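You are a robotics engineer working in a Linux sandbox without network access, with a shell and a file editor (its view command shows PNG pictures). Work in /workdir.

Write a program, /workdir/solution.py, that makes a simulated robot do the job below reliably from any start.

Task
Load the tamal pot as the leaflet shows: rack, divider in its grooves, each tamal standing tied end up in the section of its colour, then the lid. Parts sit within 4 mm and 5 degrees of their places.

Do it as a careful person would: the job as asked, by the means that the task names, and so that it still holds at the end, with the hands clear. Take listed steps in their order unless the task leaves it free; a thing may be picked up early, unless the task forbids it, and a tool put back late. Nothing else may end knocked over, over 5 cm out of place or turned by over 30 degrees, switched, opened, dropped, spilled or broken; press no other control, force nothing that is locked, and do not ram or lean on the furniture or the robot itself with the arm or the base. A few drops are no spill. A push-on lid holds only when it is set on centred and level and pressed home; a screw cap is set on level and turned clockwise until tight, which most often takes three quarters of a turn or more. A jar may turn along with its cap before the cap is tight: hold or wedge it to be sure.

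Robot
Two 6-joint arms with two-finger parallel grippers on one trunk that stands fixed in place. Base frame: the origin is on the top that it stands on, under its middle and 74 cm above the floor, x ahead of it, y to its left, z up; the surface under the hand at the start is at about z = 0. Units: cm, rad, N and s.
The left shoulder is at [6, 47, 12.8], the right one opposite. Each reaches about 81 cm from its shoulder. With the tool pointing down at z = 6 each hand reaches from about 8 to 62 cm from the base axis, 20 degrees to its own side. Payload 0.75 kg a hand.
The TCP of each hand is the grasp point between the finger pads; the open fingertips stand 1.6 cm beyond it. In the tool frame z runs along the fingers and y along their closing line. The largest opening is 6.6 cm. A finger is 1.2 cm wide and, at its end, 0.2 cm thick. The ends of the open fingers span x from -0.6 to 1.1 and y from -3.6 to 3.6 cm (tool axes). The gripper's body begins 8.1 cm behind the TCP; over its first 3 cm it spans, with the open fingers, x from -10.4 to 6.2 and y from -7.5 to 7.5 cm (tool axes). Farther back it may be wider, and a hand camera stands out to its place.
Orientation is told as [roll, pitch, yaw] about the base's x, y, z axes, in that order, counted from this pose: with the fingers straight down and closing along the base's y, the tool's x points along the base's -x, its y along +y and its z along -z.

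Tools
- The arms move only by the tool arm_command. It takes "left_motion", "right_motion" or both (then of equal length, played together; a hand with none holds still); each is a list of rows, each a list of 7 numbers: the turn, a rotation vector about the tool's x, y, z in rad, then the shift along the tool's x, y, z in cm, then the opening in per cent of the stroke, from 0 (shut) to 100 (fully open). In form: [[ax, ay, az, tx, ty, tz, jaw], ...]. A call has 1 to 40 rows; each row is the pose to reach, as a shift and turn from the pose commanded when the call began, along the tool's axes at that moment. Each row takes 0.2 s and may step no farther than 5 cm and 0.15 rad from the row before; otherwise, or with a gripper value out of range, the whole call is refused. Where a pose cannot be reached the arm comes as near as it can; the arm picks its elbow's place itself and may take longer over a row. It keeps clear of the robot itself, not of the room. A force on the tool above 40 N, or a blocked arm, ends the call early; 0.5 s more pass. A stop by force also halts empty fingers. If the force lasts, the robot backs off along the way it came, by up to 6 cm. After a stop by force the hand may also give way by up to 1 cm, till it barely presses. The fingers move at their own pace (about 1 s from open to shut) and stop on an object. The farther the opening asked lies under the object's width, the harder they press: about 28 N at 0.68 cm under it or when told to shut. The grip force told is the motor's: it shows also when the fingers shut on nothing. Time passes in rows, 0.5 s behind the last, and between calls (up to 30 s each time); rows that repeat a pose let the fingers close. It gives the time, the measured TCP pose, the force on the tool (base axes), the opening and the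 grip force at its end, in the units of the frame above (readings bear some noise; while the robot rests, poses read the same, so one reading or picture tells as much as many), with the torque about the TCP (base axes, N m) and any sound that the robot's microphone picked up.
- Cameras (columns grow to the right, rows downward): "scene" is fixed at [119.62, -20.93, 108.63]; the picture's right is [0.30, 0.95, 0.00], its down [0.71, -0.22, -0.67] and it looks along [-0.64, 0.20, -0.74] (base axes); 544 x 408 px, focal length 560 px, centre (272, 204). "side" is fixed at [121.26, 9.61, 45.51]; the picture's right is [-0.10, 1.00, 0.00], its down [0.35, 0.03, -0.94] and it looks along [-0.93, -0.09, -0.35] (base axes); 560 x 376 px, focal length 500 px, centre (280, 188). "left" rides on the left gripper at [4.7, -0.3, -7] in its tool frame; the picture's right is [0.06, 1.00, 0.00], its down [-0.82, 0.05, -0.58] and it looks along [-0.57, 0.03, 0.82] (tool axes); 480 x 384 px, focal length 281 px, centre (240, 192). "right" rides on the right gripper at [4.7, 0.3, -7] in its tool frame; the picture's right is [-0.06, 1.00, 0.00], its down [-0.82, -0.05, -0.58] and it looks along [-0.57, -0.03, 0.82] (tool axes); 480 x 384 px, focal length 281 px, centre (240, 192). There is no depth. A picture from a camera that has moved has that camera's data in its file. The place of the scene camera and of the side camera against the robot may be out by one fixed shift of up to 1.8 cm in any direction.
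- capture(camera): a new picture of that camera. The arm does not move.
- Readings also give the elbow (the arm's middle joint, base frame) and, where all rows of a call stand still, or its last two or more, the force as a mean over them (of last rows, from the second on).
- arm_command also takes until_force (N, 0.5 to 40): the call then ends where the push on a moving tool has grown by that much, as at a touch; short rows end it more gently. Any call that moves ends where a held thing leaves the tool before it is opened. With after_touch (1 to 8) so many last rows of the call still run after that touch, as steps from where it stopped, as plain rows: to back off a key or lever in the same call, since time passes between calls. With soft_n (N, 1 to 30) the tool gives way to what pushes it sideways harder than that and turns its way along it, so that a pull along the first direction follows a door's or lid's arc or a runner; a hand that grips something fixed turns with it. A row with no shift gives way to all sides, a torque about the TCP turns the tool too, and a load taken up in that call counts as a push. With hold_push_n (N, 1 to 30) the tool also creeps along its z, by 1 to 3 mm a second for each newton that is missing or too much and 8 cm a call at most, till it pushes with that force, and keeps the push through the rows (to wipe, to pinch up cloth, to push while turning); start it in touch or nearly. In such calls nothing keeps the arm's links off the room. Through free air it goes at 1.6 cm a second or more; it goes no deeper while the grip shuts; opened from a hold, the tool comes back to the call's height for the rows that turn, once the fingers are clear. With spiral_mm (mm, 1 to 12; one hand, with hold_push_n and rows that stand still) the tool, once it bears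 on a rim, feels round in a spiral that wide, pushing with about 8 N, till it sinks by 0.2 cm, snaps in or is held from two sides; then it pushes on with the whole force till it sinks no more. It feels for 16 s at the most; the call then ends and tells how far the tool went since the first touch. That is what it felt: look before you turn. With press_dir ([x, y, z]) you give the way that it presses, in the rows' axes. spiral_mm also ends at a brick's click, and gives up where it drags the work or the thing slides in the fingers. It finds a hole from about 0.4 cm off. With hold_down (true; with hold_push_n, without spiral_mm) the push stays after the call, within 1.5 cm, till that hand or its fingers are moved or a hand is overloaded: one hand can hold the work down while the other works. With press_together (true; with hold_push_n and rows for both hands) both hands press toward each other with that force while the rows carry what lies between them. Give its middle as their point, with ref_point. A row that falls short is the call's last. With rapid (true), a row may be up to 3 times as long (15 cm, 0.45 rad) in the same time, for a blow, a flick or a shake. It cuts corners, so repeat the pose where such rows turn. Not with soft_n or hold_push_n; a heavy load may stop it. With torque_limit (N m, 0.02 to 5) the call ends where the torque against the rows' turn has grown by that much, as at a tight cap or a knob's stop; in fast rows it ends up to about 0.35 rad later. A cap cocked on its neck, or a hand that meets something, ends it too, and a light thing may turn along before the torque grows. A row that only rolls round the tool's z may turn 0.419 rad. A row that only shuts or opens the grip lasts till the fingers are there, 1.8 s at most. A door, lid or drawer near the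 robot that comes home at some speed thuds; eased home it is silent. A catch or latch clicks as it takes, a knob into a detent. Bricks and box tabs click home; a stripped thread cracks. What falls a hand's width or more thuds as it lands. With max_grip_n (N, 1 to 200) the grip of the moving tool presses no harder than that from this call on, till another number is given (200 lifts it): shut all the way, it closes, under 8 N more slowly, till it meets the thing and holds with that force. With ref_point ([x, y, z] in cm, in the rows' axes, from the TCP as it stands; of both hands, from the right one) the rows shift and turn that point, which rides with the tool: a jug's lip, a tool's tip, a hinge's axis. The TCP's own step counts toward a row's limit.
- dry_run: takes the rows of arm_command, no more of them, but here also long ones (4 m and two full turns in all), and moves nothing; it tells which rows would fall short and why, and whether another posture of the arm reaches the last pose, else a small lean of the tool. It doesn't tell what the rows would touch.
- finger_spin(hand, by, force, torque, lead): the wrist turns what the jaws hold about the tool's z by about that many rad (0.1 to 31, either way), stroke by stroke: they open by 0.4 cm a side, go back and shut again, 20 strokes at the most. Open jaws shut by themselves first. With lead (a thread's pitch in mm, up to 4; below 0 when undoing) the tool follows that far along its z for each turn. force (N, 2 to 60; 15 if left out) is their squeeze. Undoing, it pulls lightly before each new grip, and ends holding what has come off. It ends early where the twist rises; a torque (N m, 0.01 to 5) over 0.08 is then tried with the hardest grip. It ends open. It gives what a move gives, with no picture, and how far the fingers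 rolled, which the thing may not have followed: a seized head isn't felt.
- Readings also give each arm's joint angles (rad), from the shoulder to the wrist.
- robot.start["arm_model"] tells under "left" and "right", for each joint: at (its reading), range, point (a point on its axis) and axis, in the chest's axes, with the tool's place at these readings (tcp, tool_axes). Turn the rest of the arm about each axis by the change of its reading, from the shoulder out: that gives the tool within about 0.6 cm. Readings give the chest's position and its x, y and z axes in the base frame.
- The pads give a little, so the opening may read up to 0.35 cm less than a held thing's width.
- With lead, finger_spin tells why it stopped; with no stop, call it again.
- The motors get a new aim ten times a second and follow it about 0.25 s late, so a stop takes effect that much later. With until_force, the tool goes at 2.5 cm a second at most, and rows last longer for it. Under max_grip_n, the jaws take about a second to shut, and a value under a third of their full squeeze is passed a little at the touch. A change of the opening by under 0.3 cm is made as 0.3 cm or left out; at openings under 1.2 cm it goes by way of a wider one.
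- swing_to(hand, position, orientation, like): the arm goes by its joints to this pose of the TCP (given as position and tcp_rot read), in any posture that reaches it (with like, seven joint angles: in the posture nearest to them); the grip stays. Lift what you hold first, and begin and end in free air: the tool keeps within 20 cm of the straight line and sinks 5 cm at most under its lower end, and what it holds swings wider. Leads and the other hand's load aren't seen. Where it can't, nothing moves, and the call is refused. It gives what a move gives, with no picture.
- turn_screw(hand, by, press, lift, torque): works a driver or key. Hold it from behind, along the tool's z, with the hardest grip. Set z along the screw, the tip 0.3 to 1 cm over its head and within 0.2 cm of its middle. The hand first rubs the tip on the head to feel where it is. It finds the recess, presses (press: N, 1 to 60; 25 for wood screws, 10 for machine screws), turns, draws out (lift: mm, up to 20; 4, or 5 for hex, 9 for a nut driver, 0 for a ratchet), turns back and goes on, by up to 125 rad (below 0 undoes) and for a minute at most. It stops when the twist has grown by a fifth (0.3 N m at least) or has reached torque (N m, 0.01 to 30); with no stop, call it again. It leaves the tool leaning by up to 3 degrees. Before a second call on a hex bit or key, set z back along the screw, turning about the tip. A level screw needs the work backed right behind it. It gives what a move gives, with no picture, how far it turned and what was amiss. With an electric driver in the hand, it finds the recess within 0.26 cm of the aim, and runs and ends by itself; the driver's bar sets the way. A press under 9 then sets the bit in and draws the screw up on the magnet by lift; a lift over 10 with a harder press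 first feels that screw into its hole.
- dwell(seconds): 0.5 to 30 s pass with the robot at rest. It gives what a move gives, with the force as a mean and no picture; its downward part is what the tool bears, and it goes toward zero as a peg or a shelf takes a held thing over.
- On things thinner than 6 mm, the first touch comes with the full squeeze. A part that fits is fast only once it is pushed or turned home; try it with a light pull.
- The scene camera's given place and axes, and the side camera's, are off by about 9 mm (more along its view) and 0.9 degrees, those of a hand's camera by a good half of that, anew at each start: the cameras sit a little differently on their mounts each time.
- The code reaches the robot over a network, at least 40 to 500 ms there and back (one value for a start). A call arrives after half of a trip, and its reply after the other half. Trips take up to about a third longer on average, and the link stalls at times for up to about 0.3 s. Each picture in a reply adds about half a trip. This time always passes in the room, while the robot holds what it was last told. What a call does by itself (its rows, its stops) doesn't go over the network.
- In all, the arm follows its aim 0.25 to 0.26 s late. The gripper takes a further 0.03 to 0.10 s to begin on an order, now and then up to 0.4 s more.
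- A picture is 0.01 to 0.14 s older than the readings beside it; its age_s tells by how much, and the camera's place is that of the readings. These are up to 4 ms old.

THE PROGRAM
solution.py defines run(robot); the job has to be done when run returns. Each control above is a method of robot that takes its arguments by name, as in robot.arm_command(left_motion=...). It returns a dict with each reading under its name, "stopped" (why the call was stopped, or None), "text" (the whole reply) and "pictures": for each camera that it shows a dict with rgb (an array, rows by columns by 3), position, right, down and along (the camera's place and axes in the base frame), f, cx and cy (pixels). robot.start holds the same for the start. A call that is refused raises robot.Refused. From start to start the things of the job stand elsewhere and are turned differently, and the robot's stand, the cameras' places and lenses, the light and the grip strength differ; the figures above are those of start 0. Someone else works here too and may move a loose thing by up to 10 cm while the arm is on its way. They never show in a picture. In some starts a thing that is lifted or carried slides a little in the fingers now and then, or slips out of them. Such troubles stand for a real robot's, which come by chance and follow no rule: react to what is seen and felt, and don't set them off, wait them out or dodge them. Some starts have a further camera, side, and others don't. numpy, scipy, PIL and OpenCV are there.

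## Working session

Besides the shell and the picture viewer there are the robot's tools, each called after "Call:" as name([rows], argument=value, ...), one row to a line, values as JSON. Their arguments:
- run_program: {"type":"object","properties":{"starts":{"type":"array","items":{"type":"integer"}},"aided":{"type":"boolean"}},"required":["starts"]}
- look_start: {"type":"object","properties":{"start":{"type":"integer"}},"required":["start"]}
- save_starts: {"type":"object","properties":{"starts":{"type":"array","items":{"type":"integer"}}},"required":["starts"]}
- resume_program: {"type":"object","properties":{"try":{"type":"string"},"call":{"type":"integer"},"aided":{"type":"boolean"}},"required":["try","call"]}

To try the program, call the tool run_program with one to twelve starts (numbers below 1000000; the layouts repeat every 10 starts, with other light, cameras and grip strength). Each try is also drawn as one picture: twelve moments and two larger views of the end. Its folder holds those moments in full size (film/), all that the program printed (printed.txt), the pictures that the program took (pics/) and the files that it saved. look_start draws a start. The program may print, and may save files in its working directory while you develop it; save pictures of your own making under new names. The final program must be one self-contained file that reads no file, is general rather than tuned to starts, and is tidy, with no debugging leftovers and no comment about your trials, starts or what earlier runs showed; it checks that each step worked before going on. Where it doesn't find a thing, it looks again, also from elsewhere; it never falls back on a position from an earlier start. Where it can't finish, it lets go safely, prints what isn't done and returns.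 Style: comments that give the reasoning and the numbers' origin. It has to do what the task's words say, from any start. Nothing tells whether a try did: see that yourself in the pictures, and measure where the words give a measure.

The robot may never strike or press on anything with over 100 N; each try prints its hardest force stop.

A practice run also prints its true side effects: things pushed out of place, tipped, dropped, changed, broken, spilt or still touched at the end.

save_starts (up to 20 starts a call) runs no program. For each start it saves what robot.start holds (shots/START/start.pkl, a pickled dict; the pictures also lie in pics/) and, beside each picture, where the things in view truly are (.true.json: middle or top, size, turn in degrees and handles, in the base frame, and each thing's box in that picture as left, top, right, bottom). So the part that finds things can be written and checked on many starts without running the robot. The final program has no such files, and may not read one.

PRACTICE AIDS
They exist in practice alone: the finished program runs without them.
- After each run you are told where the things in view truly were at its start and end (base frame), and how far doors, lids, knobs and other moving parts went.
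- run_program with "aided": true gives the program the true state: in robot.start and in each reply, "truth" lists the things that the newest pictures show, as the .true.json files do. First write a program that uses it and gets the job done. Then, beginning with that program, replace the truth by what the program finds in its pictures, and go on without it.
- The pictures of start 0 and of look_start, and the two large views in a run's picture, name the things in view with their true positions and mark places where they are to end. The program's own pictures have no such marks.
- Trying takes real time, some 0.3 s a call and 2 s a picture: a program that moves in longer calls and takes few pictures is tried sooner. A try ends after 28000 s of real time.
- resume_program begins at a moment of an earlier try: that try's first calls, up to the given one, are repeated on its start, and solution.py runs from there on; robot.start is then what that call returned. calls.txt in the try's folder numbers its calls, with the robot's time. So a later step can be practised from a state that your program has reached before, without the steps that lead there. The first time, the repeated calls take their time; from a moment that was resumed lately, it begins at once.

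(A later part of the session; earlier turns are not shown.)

```bash
cd /workdir && cat src/p0_doc.py src/p1_geom.py src/p2_state.py
```

```text
"""Load the tamal pot as its leaflet shows: rack, divider, the green, red and pink tamales, lid.

The fits leave about a millimetre, while the arms' readings are off by several millimetres and
degrees. So nothing is placed by the readings alone. The outlines of the known shapes are fitted to
the pictures, which finds the things and calibrates the arms and cameras in one estimate. One hand
carries a part while the other watches it from the side; every grip, descent and release is
checked, and after any trouble the hands are freed, the part is looked for and the step begins anew.

Lengths are in cm and angles in degrees, except for joint angles and rotation vectors (rad).
"""
import collections
import contextlib
import functools
import itertools

import cv2
import numpy as np
from scipy import ndimage
from scipy.spatial.transform import Rotation

UP = np.array([0.0, 0.0, 1.0])
FINGERS_DOWN = np.diag([-1.0, 1.0, -1.0])   # the tool's axes at roll, pitch and yaw 0
BOARD = 1.2                                 # height of the work board's top


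class Failed(Exception):
    """A step did not work; it may be begun anew."""


class Missing(Exception):
    """A thing has been looked for everywhere in vain."""


# ---------------------------------------------------------------- geometry

def turn(v):
    """Rotation matrix of a rotation vector."""
    return cv2.Rodrigues(np.asarray(v, float))[0]


def turn_z(degrees):
    return turn(UP * np.radians(degrees))


def turn_vector(R):
    return Rotation.from_matrix(R).as_rotvec()


def heading(degrees):
    return turn_z(degrees)[:, 0]


def bearing(v):
    return np.degrees(np.arctan2(v[1], v[0]))


def wrap(degrees, period=360.0):
    return (degrees + period / 2) % period - period / 2


def norm(v):
    return np.linalg.norm(v, axis=-1)


def unit(v):
    return v / np.maximum(norm(v), 1e-9)[..., None]


class Pose:
    """Axes R (as columns) and origin t; a @ b chains two poses, a(points) maps points."""

    def __init__(self, R=np.eye(3), t=(0, 0, 0)):
        self.R, self.t = np.array(R, float), np.array(t, float)

    def __matmul__(self, other):
        return Pose(self.R @ other.R, self(other.t))

    def __call__(self, points):
        return np.asarray(points, float) @ self.R.T + self.t

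    def inverse(self):
        return Pose(self.R.T, -self.R.T @ self.t)

    def shifted(self, by):
        return Pose(self.R, self.t + by)

    def swung(self, by, point):
        """The pose turned by a rotation vector about a point of the room."""
        return Pose(t=point) @ Pose(turn(by)) @ self.shifted(-point)

    def toward(self, other, part):
        """The pose that part of the way to another."""
        return Pose(self.R @ turn(turn_vector(self.R.T @ other.R) * part), self.t + (other.t - self.t) * part)

    @property
    def yaw(self):
        return bearing(self.R[:, 0])

    @property
    def tilt(self):
        return np.degrees(np.arccos(np.clip(self.R[2, 2], -1, 1)))


def grid(*lines):
    """All points with one coordinate from each line."""
    return np.stack(np.meshgrid(*lines, indexing="ij"), axis=-1).reshape(-1, len(lines)).astype(float)


def passes(eye, points, balls, beyond=False):
    """Which sight lines to the points, or on beyond them, meet one of the balls (x, y, z, radius)."""
    along = unit(points - eye) @ (balls[:, :3] - eye).T
    meets = (norm(balls[:, :3] - eye) ** 2 - along ** 2 < balls[:, 3] ** 2) & (along > 0)
    return np.any(meets & (beyond | (along < norm(points - eye)[:, None])), axis=1)


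def nearest_rotation(M):
    u, _, vt = np.linalg.svd(M)
    return u @ vt


def tool_axes(yaw, lean):
    """Fingers down and leaning toward the heading yaw; the closing line stays level."""
    return turn_z(yaw) @ turn([0, -np.radians(lean), 0]) @ FINGERS_DOWN


def tool_reading(reply, side):
    R = Rotation.from_euler("xyz", reply[side + "_tcp_rot"]).as_matrix()
    return Pose(R @ FINGERS_DOWN, reply[side + "_position"])


class Chain:
    """An arm's six joints (the robot lists a seventh that never turns), from its own model."""
    JOINTS = [0, 1, 3, 4, 5, 6]

    def __init__(self, start, side):
        model = start["arm_model"][side]
        chest = Pose(nearest_rotation(np.array(start["chest axes"]).T), start["chest position"])
        self.at = np.array(model["at"])[self.JOINTS]
        self.low, self.high = np.array(model["range"])[self.JOINTS].T
        self.points = chest(np.array(model["point"])[self.JOINTS])
        self.axes = unit(np.array(model["axis"])[self.JOINTS] @ chest.R.T)
        self.tool = chest @ Pose(nearest_rotation(np.array(model["tool_axes"]).T), model["tcp"])
        self.shoulder, self.wrist = self.points[1], self.tool.inverse()(self.points[4])
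        self.length = norm(self.points[2] - self.points[1]) + norm(self.points[4] - self.points[2])

    def forward(self, q):
        """The tool's pose, and each joint's place and axis."""
        R, t = np.eye(3), np.zeros(3)
        points, axes = np.empty((6, 3)), np.empty((6, 3))
        for j in range(6):
            points[j], axes[j] = R @ self.points[j] + t, R @ self.axes[j]
            R = R @ turn(self.axes[j] * (q[j] - self.at[j]))
            t = points[j] - R @ self.points[j]
        return Pose(R, t) @ self.tool, points, axes

    def inverse(self, pose, q):
        """Joint angles near q that reach the pose, or None. A radian weighs as much as the hand's 20 cm."""
        for _ in range(30):
            now, points, axes = self.forward(q)
            miss = np.r_[pose.t - now.t, 20 * turn_vector(pose.R @ now.R.T)]
            if np.abs(miss).max() < 0.005:
                return q
            J = np.vstack([np.cross(axes, now.t - points).T, 20 * axes.T])
            step = np.linalg.solve(J.T @ J + 0.2 * np.eye(6), J.T @ miss)
            q = np.clip(q + step * min(1, 0.5 / np.abs(step).max()), self.low, self.high)
        return None


# ---------------------------------------------------------------- what is known, and how well

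class Belief:
    """One Gaussian over all unknowns: the joints' errors, the cameras' seats and the things' poses.

    Every picture refines it (an iterated Kalman filter), so looking at a thing of known shape
    both finds that thing and calibrates the arm that carries the camera.
    """

    def __init__(self):
        self.x, self.P = np.zeros(0), np.zeros((0, 0))

    def add(self, spread):
        block = slice(len(self.x), len(self.x) + len(spread))
        self.x, self.P = np.pad(self.x, (0, len(spread))), np.pad(self.P, (0, len(spread)))
        self.forget(block, spread)
        return block

    def forget(self, block, spread):
        self.x[block], self.P[block], self.P[:, block] = 0, 0, 0
        self.P[block, block] = np.diag(np.square(spread))

    def fade(self, block, keep, spread):
        """Let a block drift: it keeps that share of its value and tends toward the given spread."""
        self.x[block] *= keep
        self.P[block] *= keep
        self.P[:, block] *= keep
        self.P[block, block] += np.diag(np.square(spread)) * (1 - keep ** 2)


def spread_of(shift, tilt, yaw):
    """Spreads of a pose from cm (one number, or x, y and z) and degrees."""
    return np.r_[np.broadcast_to(shift, 3), np.radians([tilt, tilt, yaw])]


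class Frame:
    """An uncertain pose in the room, or on its parent: a hand or another frame."""

    def __init__(self, belief, pose, spread, parent=None):
        self.belief, self.block = belief, belief.add(spread)
        self.seat(pose, spread, parent)

    def seat(self, pose, spread, parent=None):
        self.guess, self.parent = pose, parent
        self.belief.forget(self.block, spread)

    def reorient(self, R, spread):
        """Take these axes, and keep what is known of the place."""
        self.guess = Pose(R, self.guess.t)
        self.belief.forget(slice(self.block.start + 3, self.block.stop), spread[3:])

    def loosen(self, spread):
        self.belief.P[self.block, self.block] += np.diag(np.square(spread))

    @property
    def local(self):
        x = self.belief.x[self.block]
        return Pose(turn(x[3:]) @ self.guess.R, self.guess.t + x[:3])

    @property
    def pose(self):
        return self.locate()[0]

    def locate(self):
        """The pose in the room, and the twist (turn, shift at the origin) that each unknown gives it."""
        above, twists = self.parent.locate() if self.parent else (Pose(), np.zeros((6, len(self.belief.x))))
        pose = above @ self.local
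        twists[:, self.block] = np.block([[np.zeros((3, 3)), above.R], [above.R, np.cross(pose.t, above.R.T).T]])
        return pose, twists


class Camera(Frame):
    """Each has a colour cast of its own, for which the board's wood is the yardstick."""
    wood = np.tile([0.55, -0.85], (10, 1))      # samples of its chroma; at first, the usual one


class Hand:
    """Where a hand truly is, given its motors' readings q.

    The tool lies up to 6 degrees from where it is read. That is modelled per joint as a fixed
    offset, a sag that grows with the weight's lever, and a rest that holds only near one posture.
    """
    OFFSET = np.radians([1.0, 1.5, 1.5, 2.0, 2.0, 2.0])
    SAG = np.radians([0.01, 0.02, 0.03, 0.08, 0.08, 0.01])      # per cm of lever
    REST = np.radians([0.12, 0.15, 0.2, 0.4, 0.4, 0.3])

    def __init__(self, belief, start, side):
        self.belief, self.side, self.chain = belief, side, Chain(start, side)
        self.offset, self.sag, self.rest = (belief.add(s) for s in (self.OFFSET, self.SAG, self.REST))
        self.q = self.chain.at
        self.read(start)
        self.mount = tool_reading(start, side).inverse() @ camera_reading(start["pictures"][side])
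        # The camera sits a third of a degree off its given place, 3.5 mm across its view and twice that along it.
        self.camera = Camera(belief, self.mount, spread_of(0.55, 0.35, 0.35), self)

    def read(self, reply):
        self.gap = reply[self.side + "_finger_gap"]
        self.follow(tool_reading(reply, self.side), np.array(reply[self.side + "_joint angles"])[Chain.JOINTS])

    def follow(self, tool, q):
        """Take the angles from the tool's reading, which has more digits than theirs."""
        exact = self.chain.inverse(tool, q)
        self.take_posture(q if exact is None else exact)

    def take_posture(self, q):
        self.belief.fade(self.rest, np.exp(-norm(q - self.q) / 2.0), self.REST)
        self.q = q

    def levers(self, q):
        """Gravity's lever about each joint; the weight is taken to lie at the last joint."""
        _, points, axes = self.chain.forward(q)
        return np.sum(np.cross(points[5] - points, -UP) * axes, axis=1)

    def errors(self, q):
        x = self.belief.x
        return x[self.offset] + x[self.sag] * self.levers(q) + x[self.rest]

    def locate(self):
        pose, points, axes = self.chain.forward(self.q + self.errors(self.q))
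        per_joint = np.vstack([axes.T, np.cross(points, axes).T])
        twists = np.zeros((6, len(self.belief.x)))
        twists[:, self.offset] = twists[:, self.rest] = per_joint
        twists[:, self.sag] = per_joint * self.levers(self.q)
        return pose, twists

    @property
    def pose(self):
        return self.locate()[0]

    def angles_for(self, pose, near):
        """The motor readings at which the tool truly has this pose, or None."""
        q = self.chain.inverse(pose, near)
        return None if q is None else q - self.errors(q - self.errors(q))


def camera_reading(data):
    return Pose(nearest_rotation(np.array([data["right"], data["down"], data["along"]]).T), data["position"])
```

```bash
cd /workdir && cat src/p3_shapes.py
```

```text
# ---------------------------------------------------------------- the things' shapes

# How a piece of outline shows. For the steps, "inside" is the side away from its outward vector.
# A husk has an edge and patches of its colour; for these two, the colour's number is added.
ANY, DARK, BRIGHT, REDDISH, GREENISH, LINE, HUSK_EDGE, DOT, HUSK = 0, 1, 2, 3, 4, 5, 6, 9, 10
COLOURS = ("green", "red", "pink")          # the leaflet's order; also anticlockwise round the pot


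class Outline:
    """Points of a thing's outline with their tangent, outward vector, kind and the curve they belong to."""

    def __init__(self, curves):
        self.points, self.tangents, self.outward = (
            np.vstack([np.broadcast_to(c[k], c[0].shape) for c in curves]) for k in range(3))
        self.kind = np.concatenate([np.full(len(c[0]), c[3]) for c in curves])
        self.curve = np.concatenate([np.full(len(c[0]), i) for i, c in enumerate(curves)])

    def keep(self, mask):
        for name, value in vars(self).items():
            setattr(self, name, value[mask])
        return self


def ring(radius, z, angles):
    a = np.radians(angles)
    return np.c_[radius * np.cos(a), radius * np.sin(a), np.full(len(a), z)]


def arc(radius, z, count, out, up, kind, start=0.0, end=360.0):
    """A level arc; its outward vector has the parts out (radial) and up."""
    angles = start + (end - start) * (np.arange(count) + 0.5) / count
    return ring(radius, z, angles), ring(1, 0, angles + 90), ring(out, up, angles), kind


def stroke(a, b, count, outward, kind):
    a, b = np.array(a, float), np.array(b, float)
    return a + (b - a) * (np.arange(count)[:, None] + 0.5) / count, b - a, np.array(outward, float), kind


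def dots(points, kind=DOT):
    return np.array(points, float), np.array([1.0, 0, 0]), np.array([0, 1.0, 0]), kind


def flanks(eye, radius, low, high, count, kind):
    """The two sides of an upright cylinder, as seen from the eye."""
    half = np.degrees(np.arccos(min(1.0, radius / norm(eye[:2]))))
    sides = [heading(bearing(eye) + sign * half) for sign in (-1, 1)]
    return [stroke(radius * s + low * UP, radius * s + high * UP, count, s, kind) for s in sides]


def facing(eye, radius):
    """The span of bearings in which the outer side of an upright cylinder faces the eye."""
    half = np.degrees(np.arccos(min(1.0, radius / norm(eye[:2]))))
    return bearing(eye) - half, bearing(eye) + half


class Thing:
    """A thing of known shape. Its origin is the middle of its foot.

    Its dimensions were measured once from hand-camera pictures; where it stands is never assumed.
    TUBES (radius, bottom, top), DISCS (radius, height) and PLATES (bearing, length, height) lie
    just inside its surface and tell what it hides from view. BULK (x, y, top, radius) lists
    upright cylinders that cover it, for the arms to avoid.
    """
    TUBES = DISCS = PLATES = BULK = ()
    SYMMETRY = 0.0          # the turn after which it looks the same; 0 for a round thing
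    SPAN = 7.0              # how far out the marks lie that show its turn
    GIRTH = 6.0             # two things' middles stand at least the sum of this apart
    GROUND = BOARD
    ROUGH = 0.04            # how far its true outline strays from the one drawn here
    SCORE, SHARE = 0.3, 0.45    # the least that a true sighting reaches in the search and in the fit

    def __init__(self, name):
        self.name, self.frame = name, None
        self.origin = None      # the pose that it was last taken from

    @property
    def pose(self):
        return self.frame.pose

    def middle(self, pose):
        return pose(self.HEIGHT / 2 * UP)

    def sunk(self, pose):
        """The height in its own frame up to which its outline isn't to be counted on."""
        return -np.inf

    def cylinders(self, pose):
        """Upright cylinders in the room that cover it at that pose."""
        bulk = np.array(self.BULK)
        return np.c_[pose(bulk[:, :3]) + UP * bulk[:, 3:] * np.sin(np.radians(pose.tilt)), bulk[:, 3]]

    def first_hit(self, eye, rays):
        """At what multiple of each ray from the eye this thing is met; infinite where it is missed."""
        first = np.full(len(rays), np.inf)

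        def meet(s, within):
            s = np.nan_to_num(s, nan=-1.0, posinf=-1.0, neginf=-1.0)
            np.minimum(first, s, out=first, where=(s > 0) & within(eye + s[:, None] * rays))

        with np.errstate(divide="ignore", invalid="ignore"):
            for radius, low, high in self.TUBES:
                a, b = np.sum(rays[:, :2] ** 2, axis=1), rays[:, :2] @ eye[:2]
                root = np.sqrt(b ** 2 - a * (eye[:2] @ eye[:2] - radius ** 2))
                for s in ((-b - root) / a, (-b + root) / a):
                    meet(s, lambda at: (at[:, 2] > low) & (at[:, 2] < high))
            for radius, z in self.DISCS:
                meet((z - eye[2]) / rays[:, 2], lambda at: norm(at[:, :2]) < radius)
            for angle, length, high in self.PLATES:
                along, across = heading(angle), heading(angle + 90)
                meet(-(eye @ across) / (rays @ across),
                     lambda at: (at @ along > 0) & (at @ along < length) & (at[:, 2] > 0) & (at[:, 2] < high))
        return first

    def hides(self, eye, points):
        return (1 - self.first_hit(eye, points - eye)) * norm(points - eye) > 0.3


# A step on the way into the pot: the height of the part's foot in the pot's frame, its shift (cm) and
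# tilt (degrees) away from the fingers, the radius of its circling, whether it is counted from the
# rack's post instead of the seat, and whether the cameras check it.
Stage = collections.namedtuple("Stage", "height shift tilt circle on_post watched", defaults=(0, 0, 0, False, True))


class Part(Thing):
    """A thing that goes into the pot, and how it is handled."""
    PINCH = HOLD_YAW = None     # the point between the pads, and the hand's heading, in its own frame
    HOLD_TURNS = range(0, 360, 15)      # turns of that grip which are as good
    LEANS = (15, 25, 35, 45)    # of the hand, the best first
    GAPS = OPENING = None       # the fingers' least and greatest gap on it, and their gap on the way there and back
    FORCE = 200.0               # no limit
    HOVER, LIFT = 4.5, 2.5      # straight down onto it from above its top, and straight up with it
    STAGES = ()                 # the first is clear of all in the way, the last just above its seat
    ATTEMPTS = 10               # at going through them, before it is put back
    REST = None                 # its foot's height in the pot's frame when it is home
    HANG = 0.4                  # it has caught on something if it stays that far above a stage
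    AIM, PLAY = 0.18, 0.22      # how near to its line it is brought before it sinks, and before the fingers open
    PAD = np.array([0.4, 0.0, 0.4])     # the point of the tool's frame that is brought to PINCH: the pads' middle

    def hold(self, turned, lean, pinch):
        R = tool_axes(self.HOLD_YAW, lean)
        return Pose(turn_z(turned)) @ Pose(R, pinch - R @ self.PAD)

    def holds(self):
        """Tool poses in its frame, each with its cost."""
        for turned, (rank, lean) in itertools.product(self.HOLD_TURNS, enumerate(self.LEANS)):
            yield self.hold(turned, lean, self.PINCH), 0.1 * rank

    def hover(self, pose, hold):
        """The tool's pose drawn up from a hold, in the plane of its fingers, till their tips are above the part."""
        tool = pose @ hold
        way = UP - tool.R[:, 1] * tool.R[2, 1]
        least = self.HOVER + 4 * np.sin(np.radians(pose.tilt))     # the camera has to take in all of a lying part
        return tool.shifted(way / way[2] * max(least, self.cylinders(pose)[:, 2].max() + 2.4 - tool.t[2]))

    def opening(self, hold):
        return self.OPENING

    def seats(self, yaw, hold):
        """Its right poses in the pot's frame, for a part that now has that yaw there."""
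        return [Pose(turn_z(yaw + by), self.REST * UP) for by in (0, -60, 60)]

    def is_home(self, pose):
        """The task allows 4 mm and 5 degrees; a little is left for the measuring error."""
        return norm(pose.t[:2]) < 0.34 and abs(pose.t[2] - self.REST) < 0.3 and pose.tilt < 3


class Pot(Thing):
    """x points to the middle of the green band; the grooves lie midway between the bands."""
    SYMMETRY = 360.0
    HEIGHT, BEAD, BEAD_Z, FLOOR = 11.5, 8.93, 11.44, 0.4
    BAND_R, BAND_LOW, BAND_HIGH, BAND_HALF = 8.49, 9.05, 11.29, 45.1
    TUBES = ((8.65, 0.0, 11.5),)
    BULK = [(*p, 1.0) for p in ring(9.4, 11.6, np.arange(0, 360, 10))] + [(x, y, 10.5, 2) for x in (-2, 2) for y in (-10, 10)]

    def outline(self, eye):
        curves = [arc(self.BEAD, self.BEAD_Z, 60, 1, 0, ANY)]
        for k, colour in enumerate(COLOURS):
            kind = GREENISH if colour == "green" else REDDISH
            start, end = 120 * k - self.BAND_HALF, 120 * k + self.BAND_HALF
            curves += [arc(self.BAND_R, self.BAND_HIGH, 18, 0, 1, kind, start, end),
                       arc(self.BAND_R, self.BAND_LOW, 18, 0, -1, kind, start, end)]
            for angle, side in ((start, -90), (end, 90)):
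                at = self.BAND_R * heading(angle)
                curves.append(stroke(at + (self.BAND_LOW + 0.3) * UP, at + (self.BAND_HIGH - 0.3) * UP, 4,
                                     heading(angle + side), kind))
        outline = Outline(curves)
        # A band shows only from well inside its wall's plane.
        square_on = np.sum(unit(eye - outline.points) * -unit(outline.points * [1, 1, 0]), axis=1) > 0.15
        return outline.keep(square_on | (outline.curve == 0))


class Rack(Part):
    SYMMETRY = 60.0
    DECK, RADIUS, POST, HEIGHT = 2.64, 7.78, 0.4, 12.5
    HOLES = (2.17, 4.19, 6.21)      # rings of 6, 12 and 18
    TUBES, DISCS = ((0.38, 2.6, 12.4),), ((7.6, 2.55),)
    BULK = ((0, 0, DECK, RADIUS), (0, 0, HEIGHT, POST))
    PINCH, HOLD_YAW, GAPS, OPENING = (0, 0, 11.0), 0, (0.5, 0.95), 3.2
    STAGES, REST, PLAY = (Stage(12.8), Stage(6.5), Stage(1.4)), Pot.FLOOR, 0.13

    def outline(self, eye):
        holes = [ring(r, self.DECK, np.arange(0, 360, 60 / (k + 1))) for k, r in enumerate(self.HOLES)]
        return Outline([dots(np.vstack(holes)), arc(self.RADIUS, self.DECK, 30, 1, 0, ANY)]
                       + flanks(eye, self.POST, 6.0, self.HEIGHT - 0.5, 6, ANY))


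class Divider(Part):
    """x runs along a vane."""
    SYMMETRY, GIRTH = 120.0, 2.0
    LENGTH, VANE, HUB, HEIGHT = 8.46, 7.4, 0.88, 9.2
    TUBES, PLATES = ((0.8, 0.0, 9.15),), tuple((a, 8.35, 7.3) for a in (0, 120, 240))
    BULK = [(0, 0, HEIGHT, HUB)] + [(*p, 0.6) for r in range(2, 9) for p in ring(r, 7.4, (0, 120, 240))]
    # Flat pads on a vane fix its turn, which the round hub would not.
    PINCH, HOLD_YAW, HOLD_TURNS, LEANS = (2.3, 0, 6.7), 180, (0, 120, 240), (25, 30, 20, 35, 15)
    GAPS, OPENING = (0.04, 0.35), 2.2
    # The hub meets the post at 12.9, the vanes meet the rim at 11.5 and the grooves at 9.95, each with about
    # 1.2 mm of play, which is the arm's own scatter. It circles onto the post and into the grooves. At the
    # rim it dips the two far vanes in first, leans them on the wall, and so brings the near one in.
    STAGES = (Stage(13.8, -0.04, on_post=True), Stage(12.35, -0.04, circle=0.1, on_post=True),
              Stage(12.2, -0.25, 4, watched=False), Stage(11.25, -0.25, 4), Stage(11.25, 0.3, 4, watched=False),
              Stage(10.7, 0.15), Stage(9.0, circle=0.1), Stage(4.2))
    REST, AIM = Pot.FLOOR + Rack.DECK, 0.09

    def seats(self, yaw, hold):
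        return [Pose(turn_z(groove), self.REST * UP) for groove in (60, 180, 300)]

    def is_home(self, pose):
        return super().is_home(pose) and abs(wrap(pose.yaw - 60, 120)) < 3

    def outline(self, eye):
        curves = [dots([self.HEIGHT * UP]), arc(self.HUB, self.HEIGHT, 10, 1, 0, BRIGHT)]
        curves += flanks(eye, self.HUB, self.VANE + 0.2, self.HEIGHT - 0.3, 3, ANY)
        for angle in (0, 120, 240):
            way, across = heading(angle), heading(angle + 90)
            face = 0.1 * across * np.sign(eye @ across)
            tip = self.LENGTH * way
            curves += [stroke(1.2 * way + self.VANE * UP, tip + self.VANE * UP, 12, across, LINE),
                       stroke(tip + 0.3 * UP, tip + (self.VANE - 0.3) * UP, 8, way, ANY),
                       stroke(way + face, tip + face, 8, -UP, ANY)]
        return Outline(curves)


class Lid(Part):
    FLANGE, FLANGE_Z, FOOT, SHOULDER, SHOULDER_Z = 8.82, 1.17, 8.14, 7.61, 4.08
    KNOB, KNOB_LOW, HEIGHT = 1.48, 6.12, 7.42
    TUBES, DISCS = ((7.8, 1.2, 2.5), (7.5, 2.5, 4.0), (1.2, 6.2, 7.3)), ((7.5, 3.95), (4.0, 5.0), (1.2, 7.3))
    BULK = ((0, 0, SHOULDER_Z + 0.4, FLANGE), (0, 0, 5.4, 5.5), (0, 0, HEIGHT, KNOB))
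    # A flat hand reaches far with the upper arm held high.
    PINCH, HOLD_YAW, LEANS, GAPS, OPENING = (0, 0, 6.8), 0, (50, 55, 45, 60, 35, 25), (2.55, 3.4), 5.0
    STAGES, REST = (Stage(14.8), Stage(12.2)), 10.53

    def outline(self, eye):
        near = facing(eye, self.KNOB)
        return Outline([arc(self.FLANGE, self.FLANGE_Z, 48, 1, 0, ANY),
                        arc(self.FOOT, self.FLANGE_Z, 48, 1, 0, ANY),
                        arc(self.SHOULDER, self.SHOULDER_Z, 48, 1, 0, ANY),
                        arc(self.KNOB, self.KNOB_LOW, 8, 1, -1, DARK, *near),
                        arc(self.KNOB, self.HEIGHT, 10, 1, 1, DARK, near[1], near[0] + 360)]
                       + flanks(eye, self.KNOB, self.KNOB_LOW + 0.2, self.HEIGHT - 0.2, 3, DARK))


class Tamal(Part):
    """x runs along the wider side. All sections are rounded boxes of the same proportions."""
    SYMMETRY, SPAN, GIRTH, ROUGH, SCORE, SHARE = 180.0, 0.5, 2.2, 0.09, 0.22, 0.38
    HEIGHT, FRILL, TIE, TIE_Z, SLIM = 10.1, 1.05, 0.85, 9.0, np.array([1.0, 0.85, 1.0])
    PROFILE = ((0.0, 1.5), (0.8, 1.66), (2.5, 1.7), (4.5, 1.65), (6.0, 1.6), (7.0, 1.48), (7.6, 1.34), (8.8, 0.87))
    POCKET = 2.0            # how deep it stands in the tray
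    TUBES, DISCS = ((1.25, 0.3, 6.8), (0.7, 6.8, 10.0)), ((1.05, 10.1), (1.2, 6.6))
    BULK = [(0, 0, z, 1.7) for z in (1.5, 3.5, 5.5, 7.5)] + [(0, 0, 10.3, 1.35)]
    # The fingertips take its shoulder across the wider side, which leaves room for its neighbours in
    # a row. The force stays below the 7 N that dent food.
    PINCH, PAD = (0, 0, 8.25), np.array([0.45, 0.0, 1.25])
    HOLD_YAW, HOLD_TURNS, LEANS = 90, (0, 180), (15, 20, 10, 25, 30, 0, 35)
    GAPS, OPENING, FORCE, HOVER, LIFT = (1.7, 3.8), 3.8, 6.5, 3.5, 11.5
    # Down in the pot, its neighbours and their mirror images confuse its outline, so it goes by feel there.
    STAGES, ATTEMPTS, REST, HANG = (Stage(14.6), Stage(4.3, watched=False)), 3, Divider.REST, 0.8
    # The leaflet's row of three, from the section's middle line; about 5 mm from each other and the vanes.
    SLOTS = ((4.62, -3.42), (3.9, 0.0), (4.62, 3.42))

    def __init__(self, colour):
        super().__init__(colour + " tamal")
        self.colour, self.number = colour, COLOURS.index(colour)
        self.section, self.slot = Pose(turn_z(120 * self.number)), None
        # The body's skin as a grid, by height and bearing, from PROFILE's heights and half widths.
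        z = np.linspace(0, self.PROFILE[-1][0], 15)[:, None, None]
        section = ring(1, 0, np.arange(0, 360, 12))
        section *= self.SLIM * np.sum(np.abs(section) ** 2.6, axis=1, keepdims=True) ** (-1 / 2.6)
        self.skin = np.interp(z, *np.array(self.PROFILE).T) * section + z * UP
        self.normals = unit(np.cross(np.roll(self.skin, -1, 1) - np.roll(self.skin, 1, 1), np.gradient(self.skin, axis=0)))

    def holds(self):
        yield from super().holds()
        # It is round enough to be taken at any turn, if need be.
        for turned, lean in itertools.product(range(0, 360, 30), (0, 15, 30, -15)):
            yield self.hold(turned, lean, self.PINCH), 6.0

    def rescue_holds(self):
        """Holds from all sides, with the fingertips well past its axis; its ends have to stay clear of the palm."""
        # Held off its centre of weight, at 4.5, a lying tamal swings, and from its shoulder it then slips.
        swing = 1.5 * np.sin(np.radians(self.pose.tilt)) ** 2
        for turned, lean, height in itertools.product(range(0, 360, 15), range(-165, 181, 15), (8.25, 6.5, 4.5, 2.0)):
            hold = self.hold(turned, lean, height * UP) @ Pose(t=0.45 * UP)
            if hold.inverse()([0 * UP, self.HEIGHT * UP])[:, 2].min() > -4.8:
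                yield hold, min(2.0, abs(wrap(turned, 180)) / 15) + abs(height - 6) / 2 + swing * (height - 4.5) ** 2

    def opening(self, hold):
        """The body is wider than the shoulder."""
        return self.OPENING if hold(self.PAD)[2] > 7.5 else self.OPENING + 1.2

    def seats(self, yaw, hold):
        """The fingers open across the row."""
        return [self.section @ Pose(turn_z(by - bearing(hold.R[:, 1])), (*self.slot, self.REST)) for by in (0, 180)]

    def is_home(self, pose):
        miss = self.section.inverse()(pose.t) - (*self.slot, self.REST)
        return norm(miss[:2]) < 0.7 and abs(miss[2]) < 0.7 and pose.tilt < 6

    def outline(self, eye):
        skin, normals, edge = self.skin, self.normals, HUSK_EDGE + self.number
        square = np.sum(normals * (eye - skin), axis=-1)
        # The flanks lie where the skin turns away from the eye: going round it, or, seen end on, along it.
        curves = []
        for axis, sign in ((1, 1), (1, -1), (0, np.sign(eye[2]))):
            next_skin, next_normals, next_square = (np.roll(a, -1, axis) for a in (skin, normals, square))
            crossing = (sign * square < 0) & (sign * next_square >= 0)
            crossing[-1] &= bool(axis)
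            part = (square[crossing] / (square - next_square)[crossing])[:, None]
            points = skin[crossing] + part * (next_skin - skin)[crossing]
            outward = normals[crossing] + part * (next_normals - normals)[crossing]
            curves.append((points, np.cross(outward, eye - points), outward, edge))
        rim, near = square[0] * np.sign(eye[2]) > 0.3 * norm(eye), bearing(eye)
        curves.append((skin[0, rim], np.cross(normals[0, rim], UP), normals[0, rim] - UP, edge))
        for points, *rest in (arc(self.FRILL, self.HEIGHT, 12, 1, 1, edge),
                              arc(self.TIE, self.TIE_Z, 10, 0, 1, edge, near - 55, near + 55),
                              arc(self.TIE, self.TIE_Z + 0.27, 8, 0, -1, edge, near - 50, near + 50)):
            curves.append((points * self.SLIM, *rest))
        shown = square[2:-2, ::3] > 0.3 * square[2:-2].max(axis=1, keepdims=True).clip(0)
        curves.append(dots(skin[2:-2, ::3][shown][::2], HUSK + self.number))
        outline = Outline(curves)
        # The frill's edge doesn't show against the tamal's own husk.
        lost = (outline.curve == 4) & self.hides(eye, outline.points + 12 * unit(outline.points - eye))
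        return outline.keep(~lost)

    def sunk(self, pose):
        """The tray may hide its foot, unless it has fallen over or is in a hand or in the pot."""
        return self.POCKET if pose.tilt < 45 and not (self.frame and self.frame.parent) else super().sunk(pose)


class Leaflet(Thing):
    """An A3 sheet that leans back from its lower edge; x points out of its face. It is only to be avoided."""
    SYMMETRY, SPAN, GIRTH, GROUND, ROUGH = 360.0, 21.0, 0.0, 0.0, 0.6
    TOP = np.array([-13.5, 0.0, 26.5])
    # Its drawings are dark ovals: place across and up the sheet, half width, half height.
    DRAWINGS = ([(y, 22.0, 2.5, 3.0) for y in (-15, -5, 5, 15)] + [(y, 13.2, 2.5, 3.0) for y in (-15, -5, 5)]
                + [(-10, 5.0, 3.1, 3.8), (10, 4.7, 3.4, 3.4)])
    BULK = [(-13.5 * k / 5, y, 26.5 * k / 5, 2.0) for k in range(1, 6) for y in range(-21, 22, 3)]
    berth = 1.0     # it stands that much higher where a corner rests on the board

    def cylinders(self, pose):
        return super().cylinders(pose) + [0, 0, self.berth, 0]

    def outline(self, eye):
        sheet = np.array([[0, 1, 0], unit(self.TOP), [0, 0, 0]])
        left, right = -self.SPAN * sheet[0], self.SPAN * sheet[0]
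        curves = [stroke(left + self.TOP, right + self.TOP, 12, self.TOP, BRIGHT)]
        curves += [stroke(end, end + self.TOP, 8, end, BRIGHT) for end in (left, right)]
        points, tangents, outward, _ = arc(1, 0, 6, 1, 0, DARK)
        for across, up, width, height in self.DRAWINGS:
            curves.append(((points * [width, height, 0] + [across, up, 0]) @ sheet, tangents @ sheet, outward @ sheet, DARK))
        outline = Outline(curves)
        return outline.keep(np.full(len(outline.points), unit(eye) @ np.cross(sheet[0], sheet[1]) > 0.35))


class Fingers(Thing):
    """The fingers' outline in the tool's frame: the hand camera's yardstick for its own seat."""
    # Corners of the finger at +y, with y from its gripping face: the tip's two ends, then points up
    # the edge on the camera's side and up the far edge.
    TIP_NEAR, TIP_FAR, EDGE_NEAR, EDGE_FAR = (0.96, 0.0, 1.5), (-0.02, 0.0, 1.5), (1.61, 1.55, -1.5), (-1.62, 0.44, -2.9)
    TIP_THICK = 0.17

    def __init__(self, hand):
        super().__init__("fingers")
        self.frame = hand

    def corners(self, points, side):
        return (np.array(points, float) + [0, self.frame.gap / 2, 0]) * [1, side, 1]

    def outline(self, eye):
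        curves = []
        for side in (-1, 1):
            near, far, up_near, up_far = self.corners([self.TIP_NEAR, self.TIP_FAR, self.EDGE_NEAR, self.EDGE_FAR], side)
            curves += [stroke(near + [0, side * self.TIP_THICK, 0], up_near, 14, (1, 0, 1), DARK),
                       stroke(near, far, 5, (0, -side, 0), DARK), stroke(far, up_far, 14, (0, -side, 0), DARK)]
        return Outline(curves)

    def solids(self):
        """Convex pieces that cover what the camera sees of the fingers."""
        blade = [self.TIP_NEAR, self.TIP_FAR, (0.96, 0.2, 1.5), (2.1, 2.7, -3.6), (2.1, 0.5, -3.6),
                 (-3.6, 0.9, -8.0), (-3.6, 6.0, -8.0), (0.0, 6.0, -6.0)]
        knuckle = [(x, y, z) for x, z in ((2.75, -3.3), (3.1, -4.6), (0.0, -7.5)) for y in (0.55, 4.0)]
        return [self.corners(piece, side) for piece in (blade, knuckle) for side in (-1, 1)]
```

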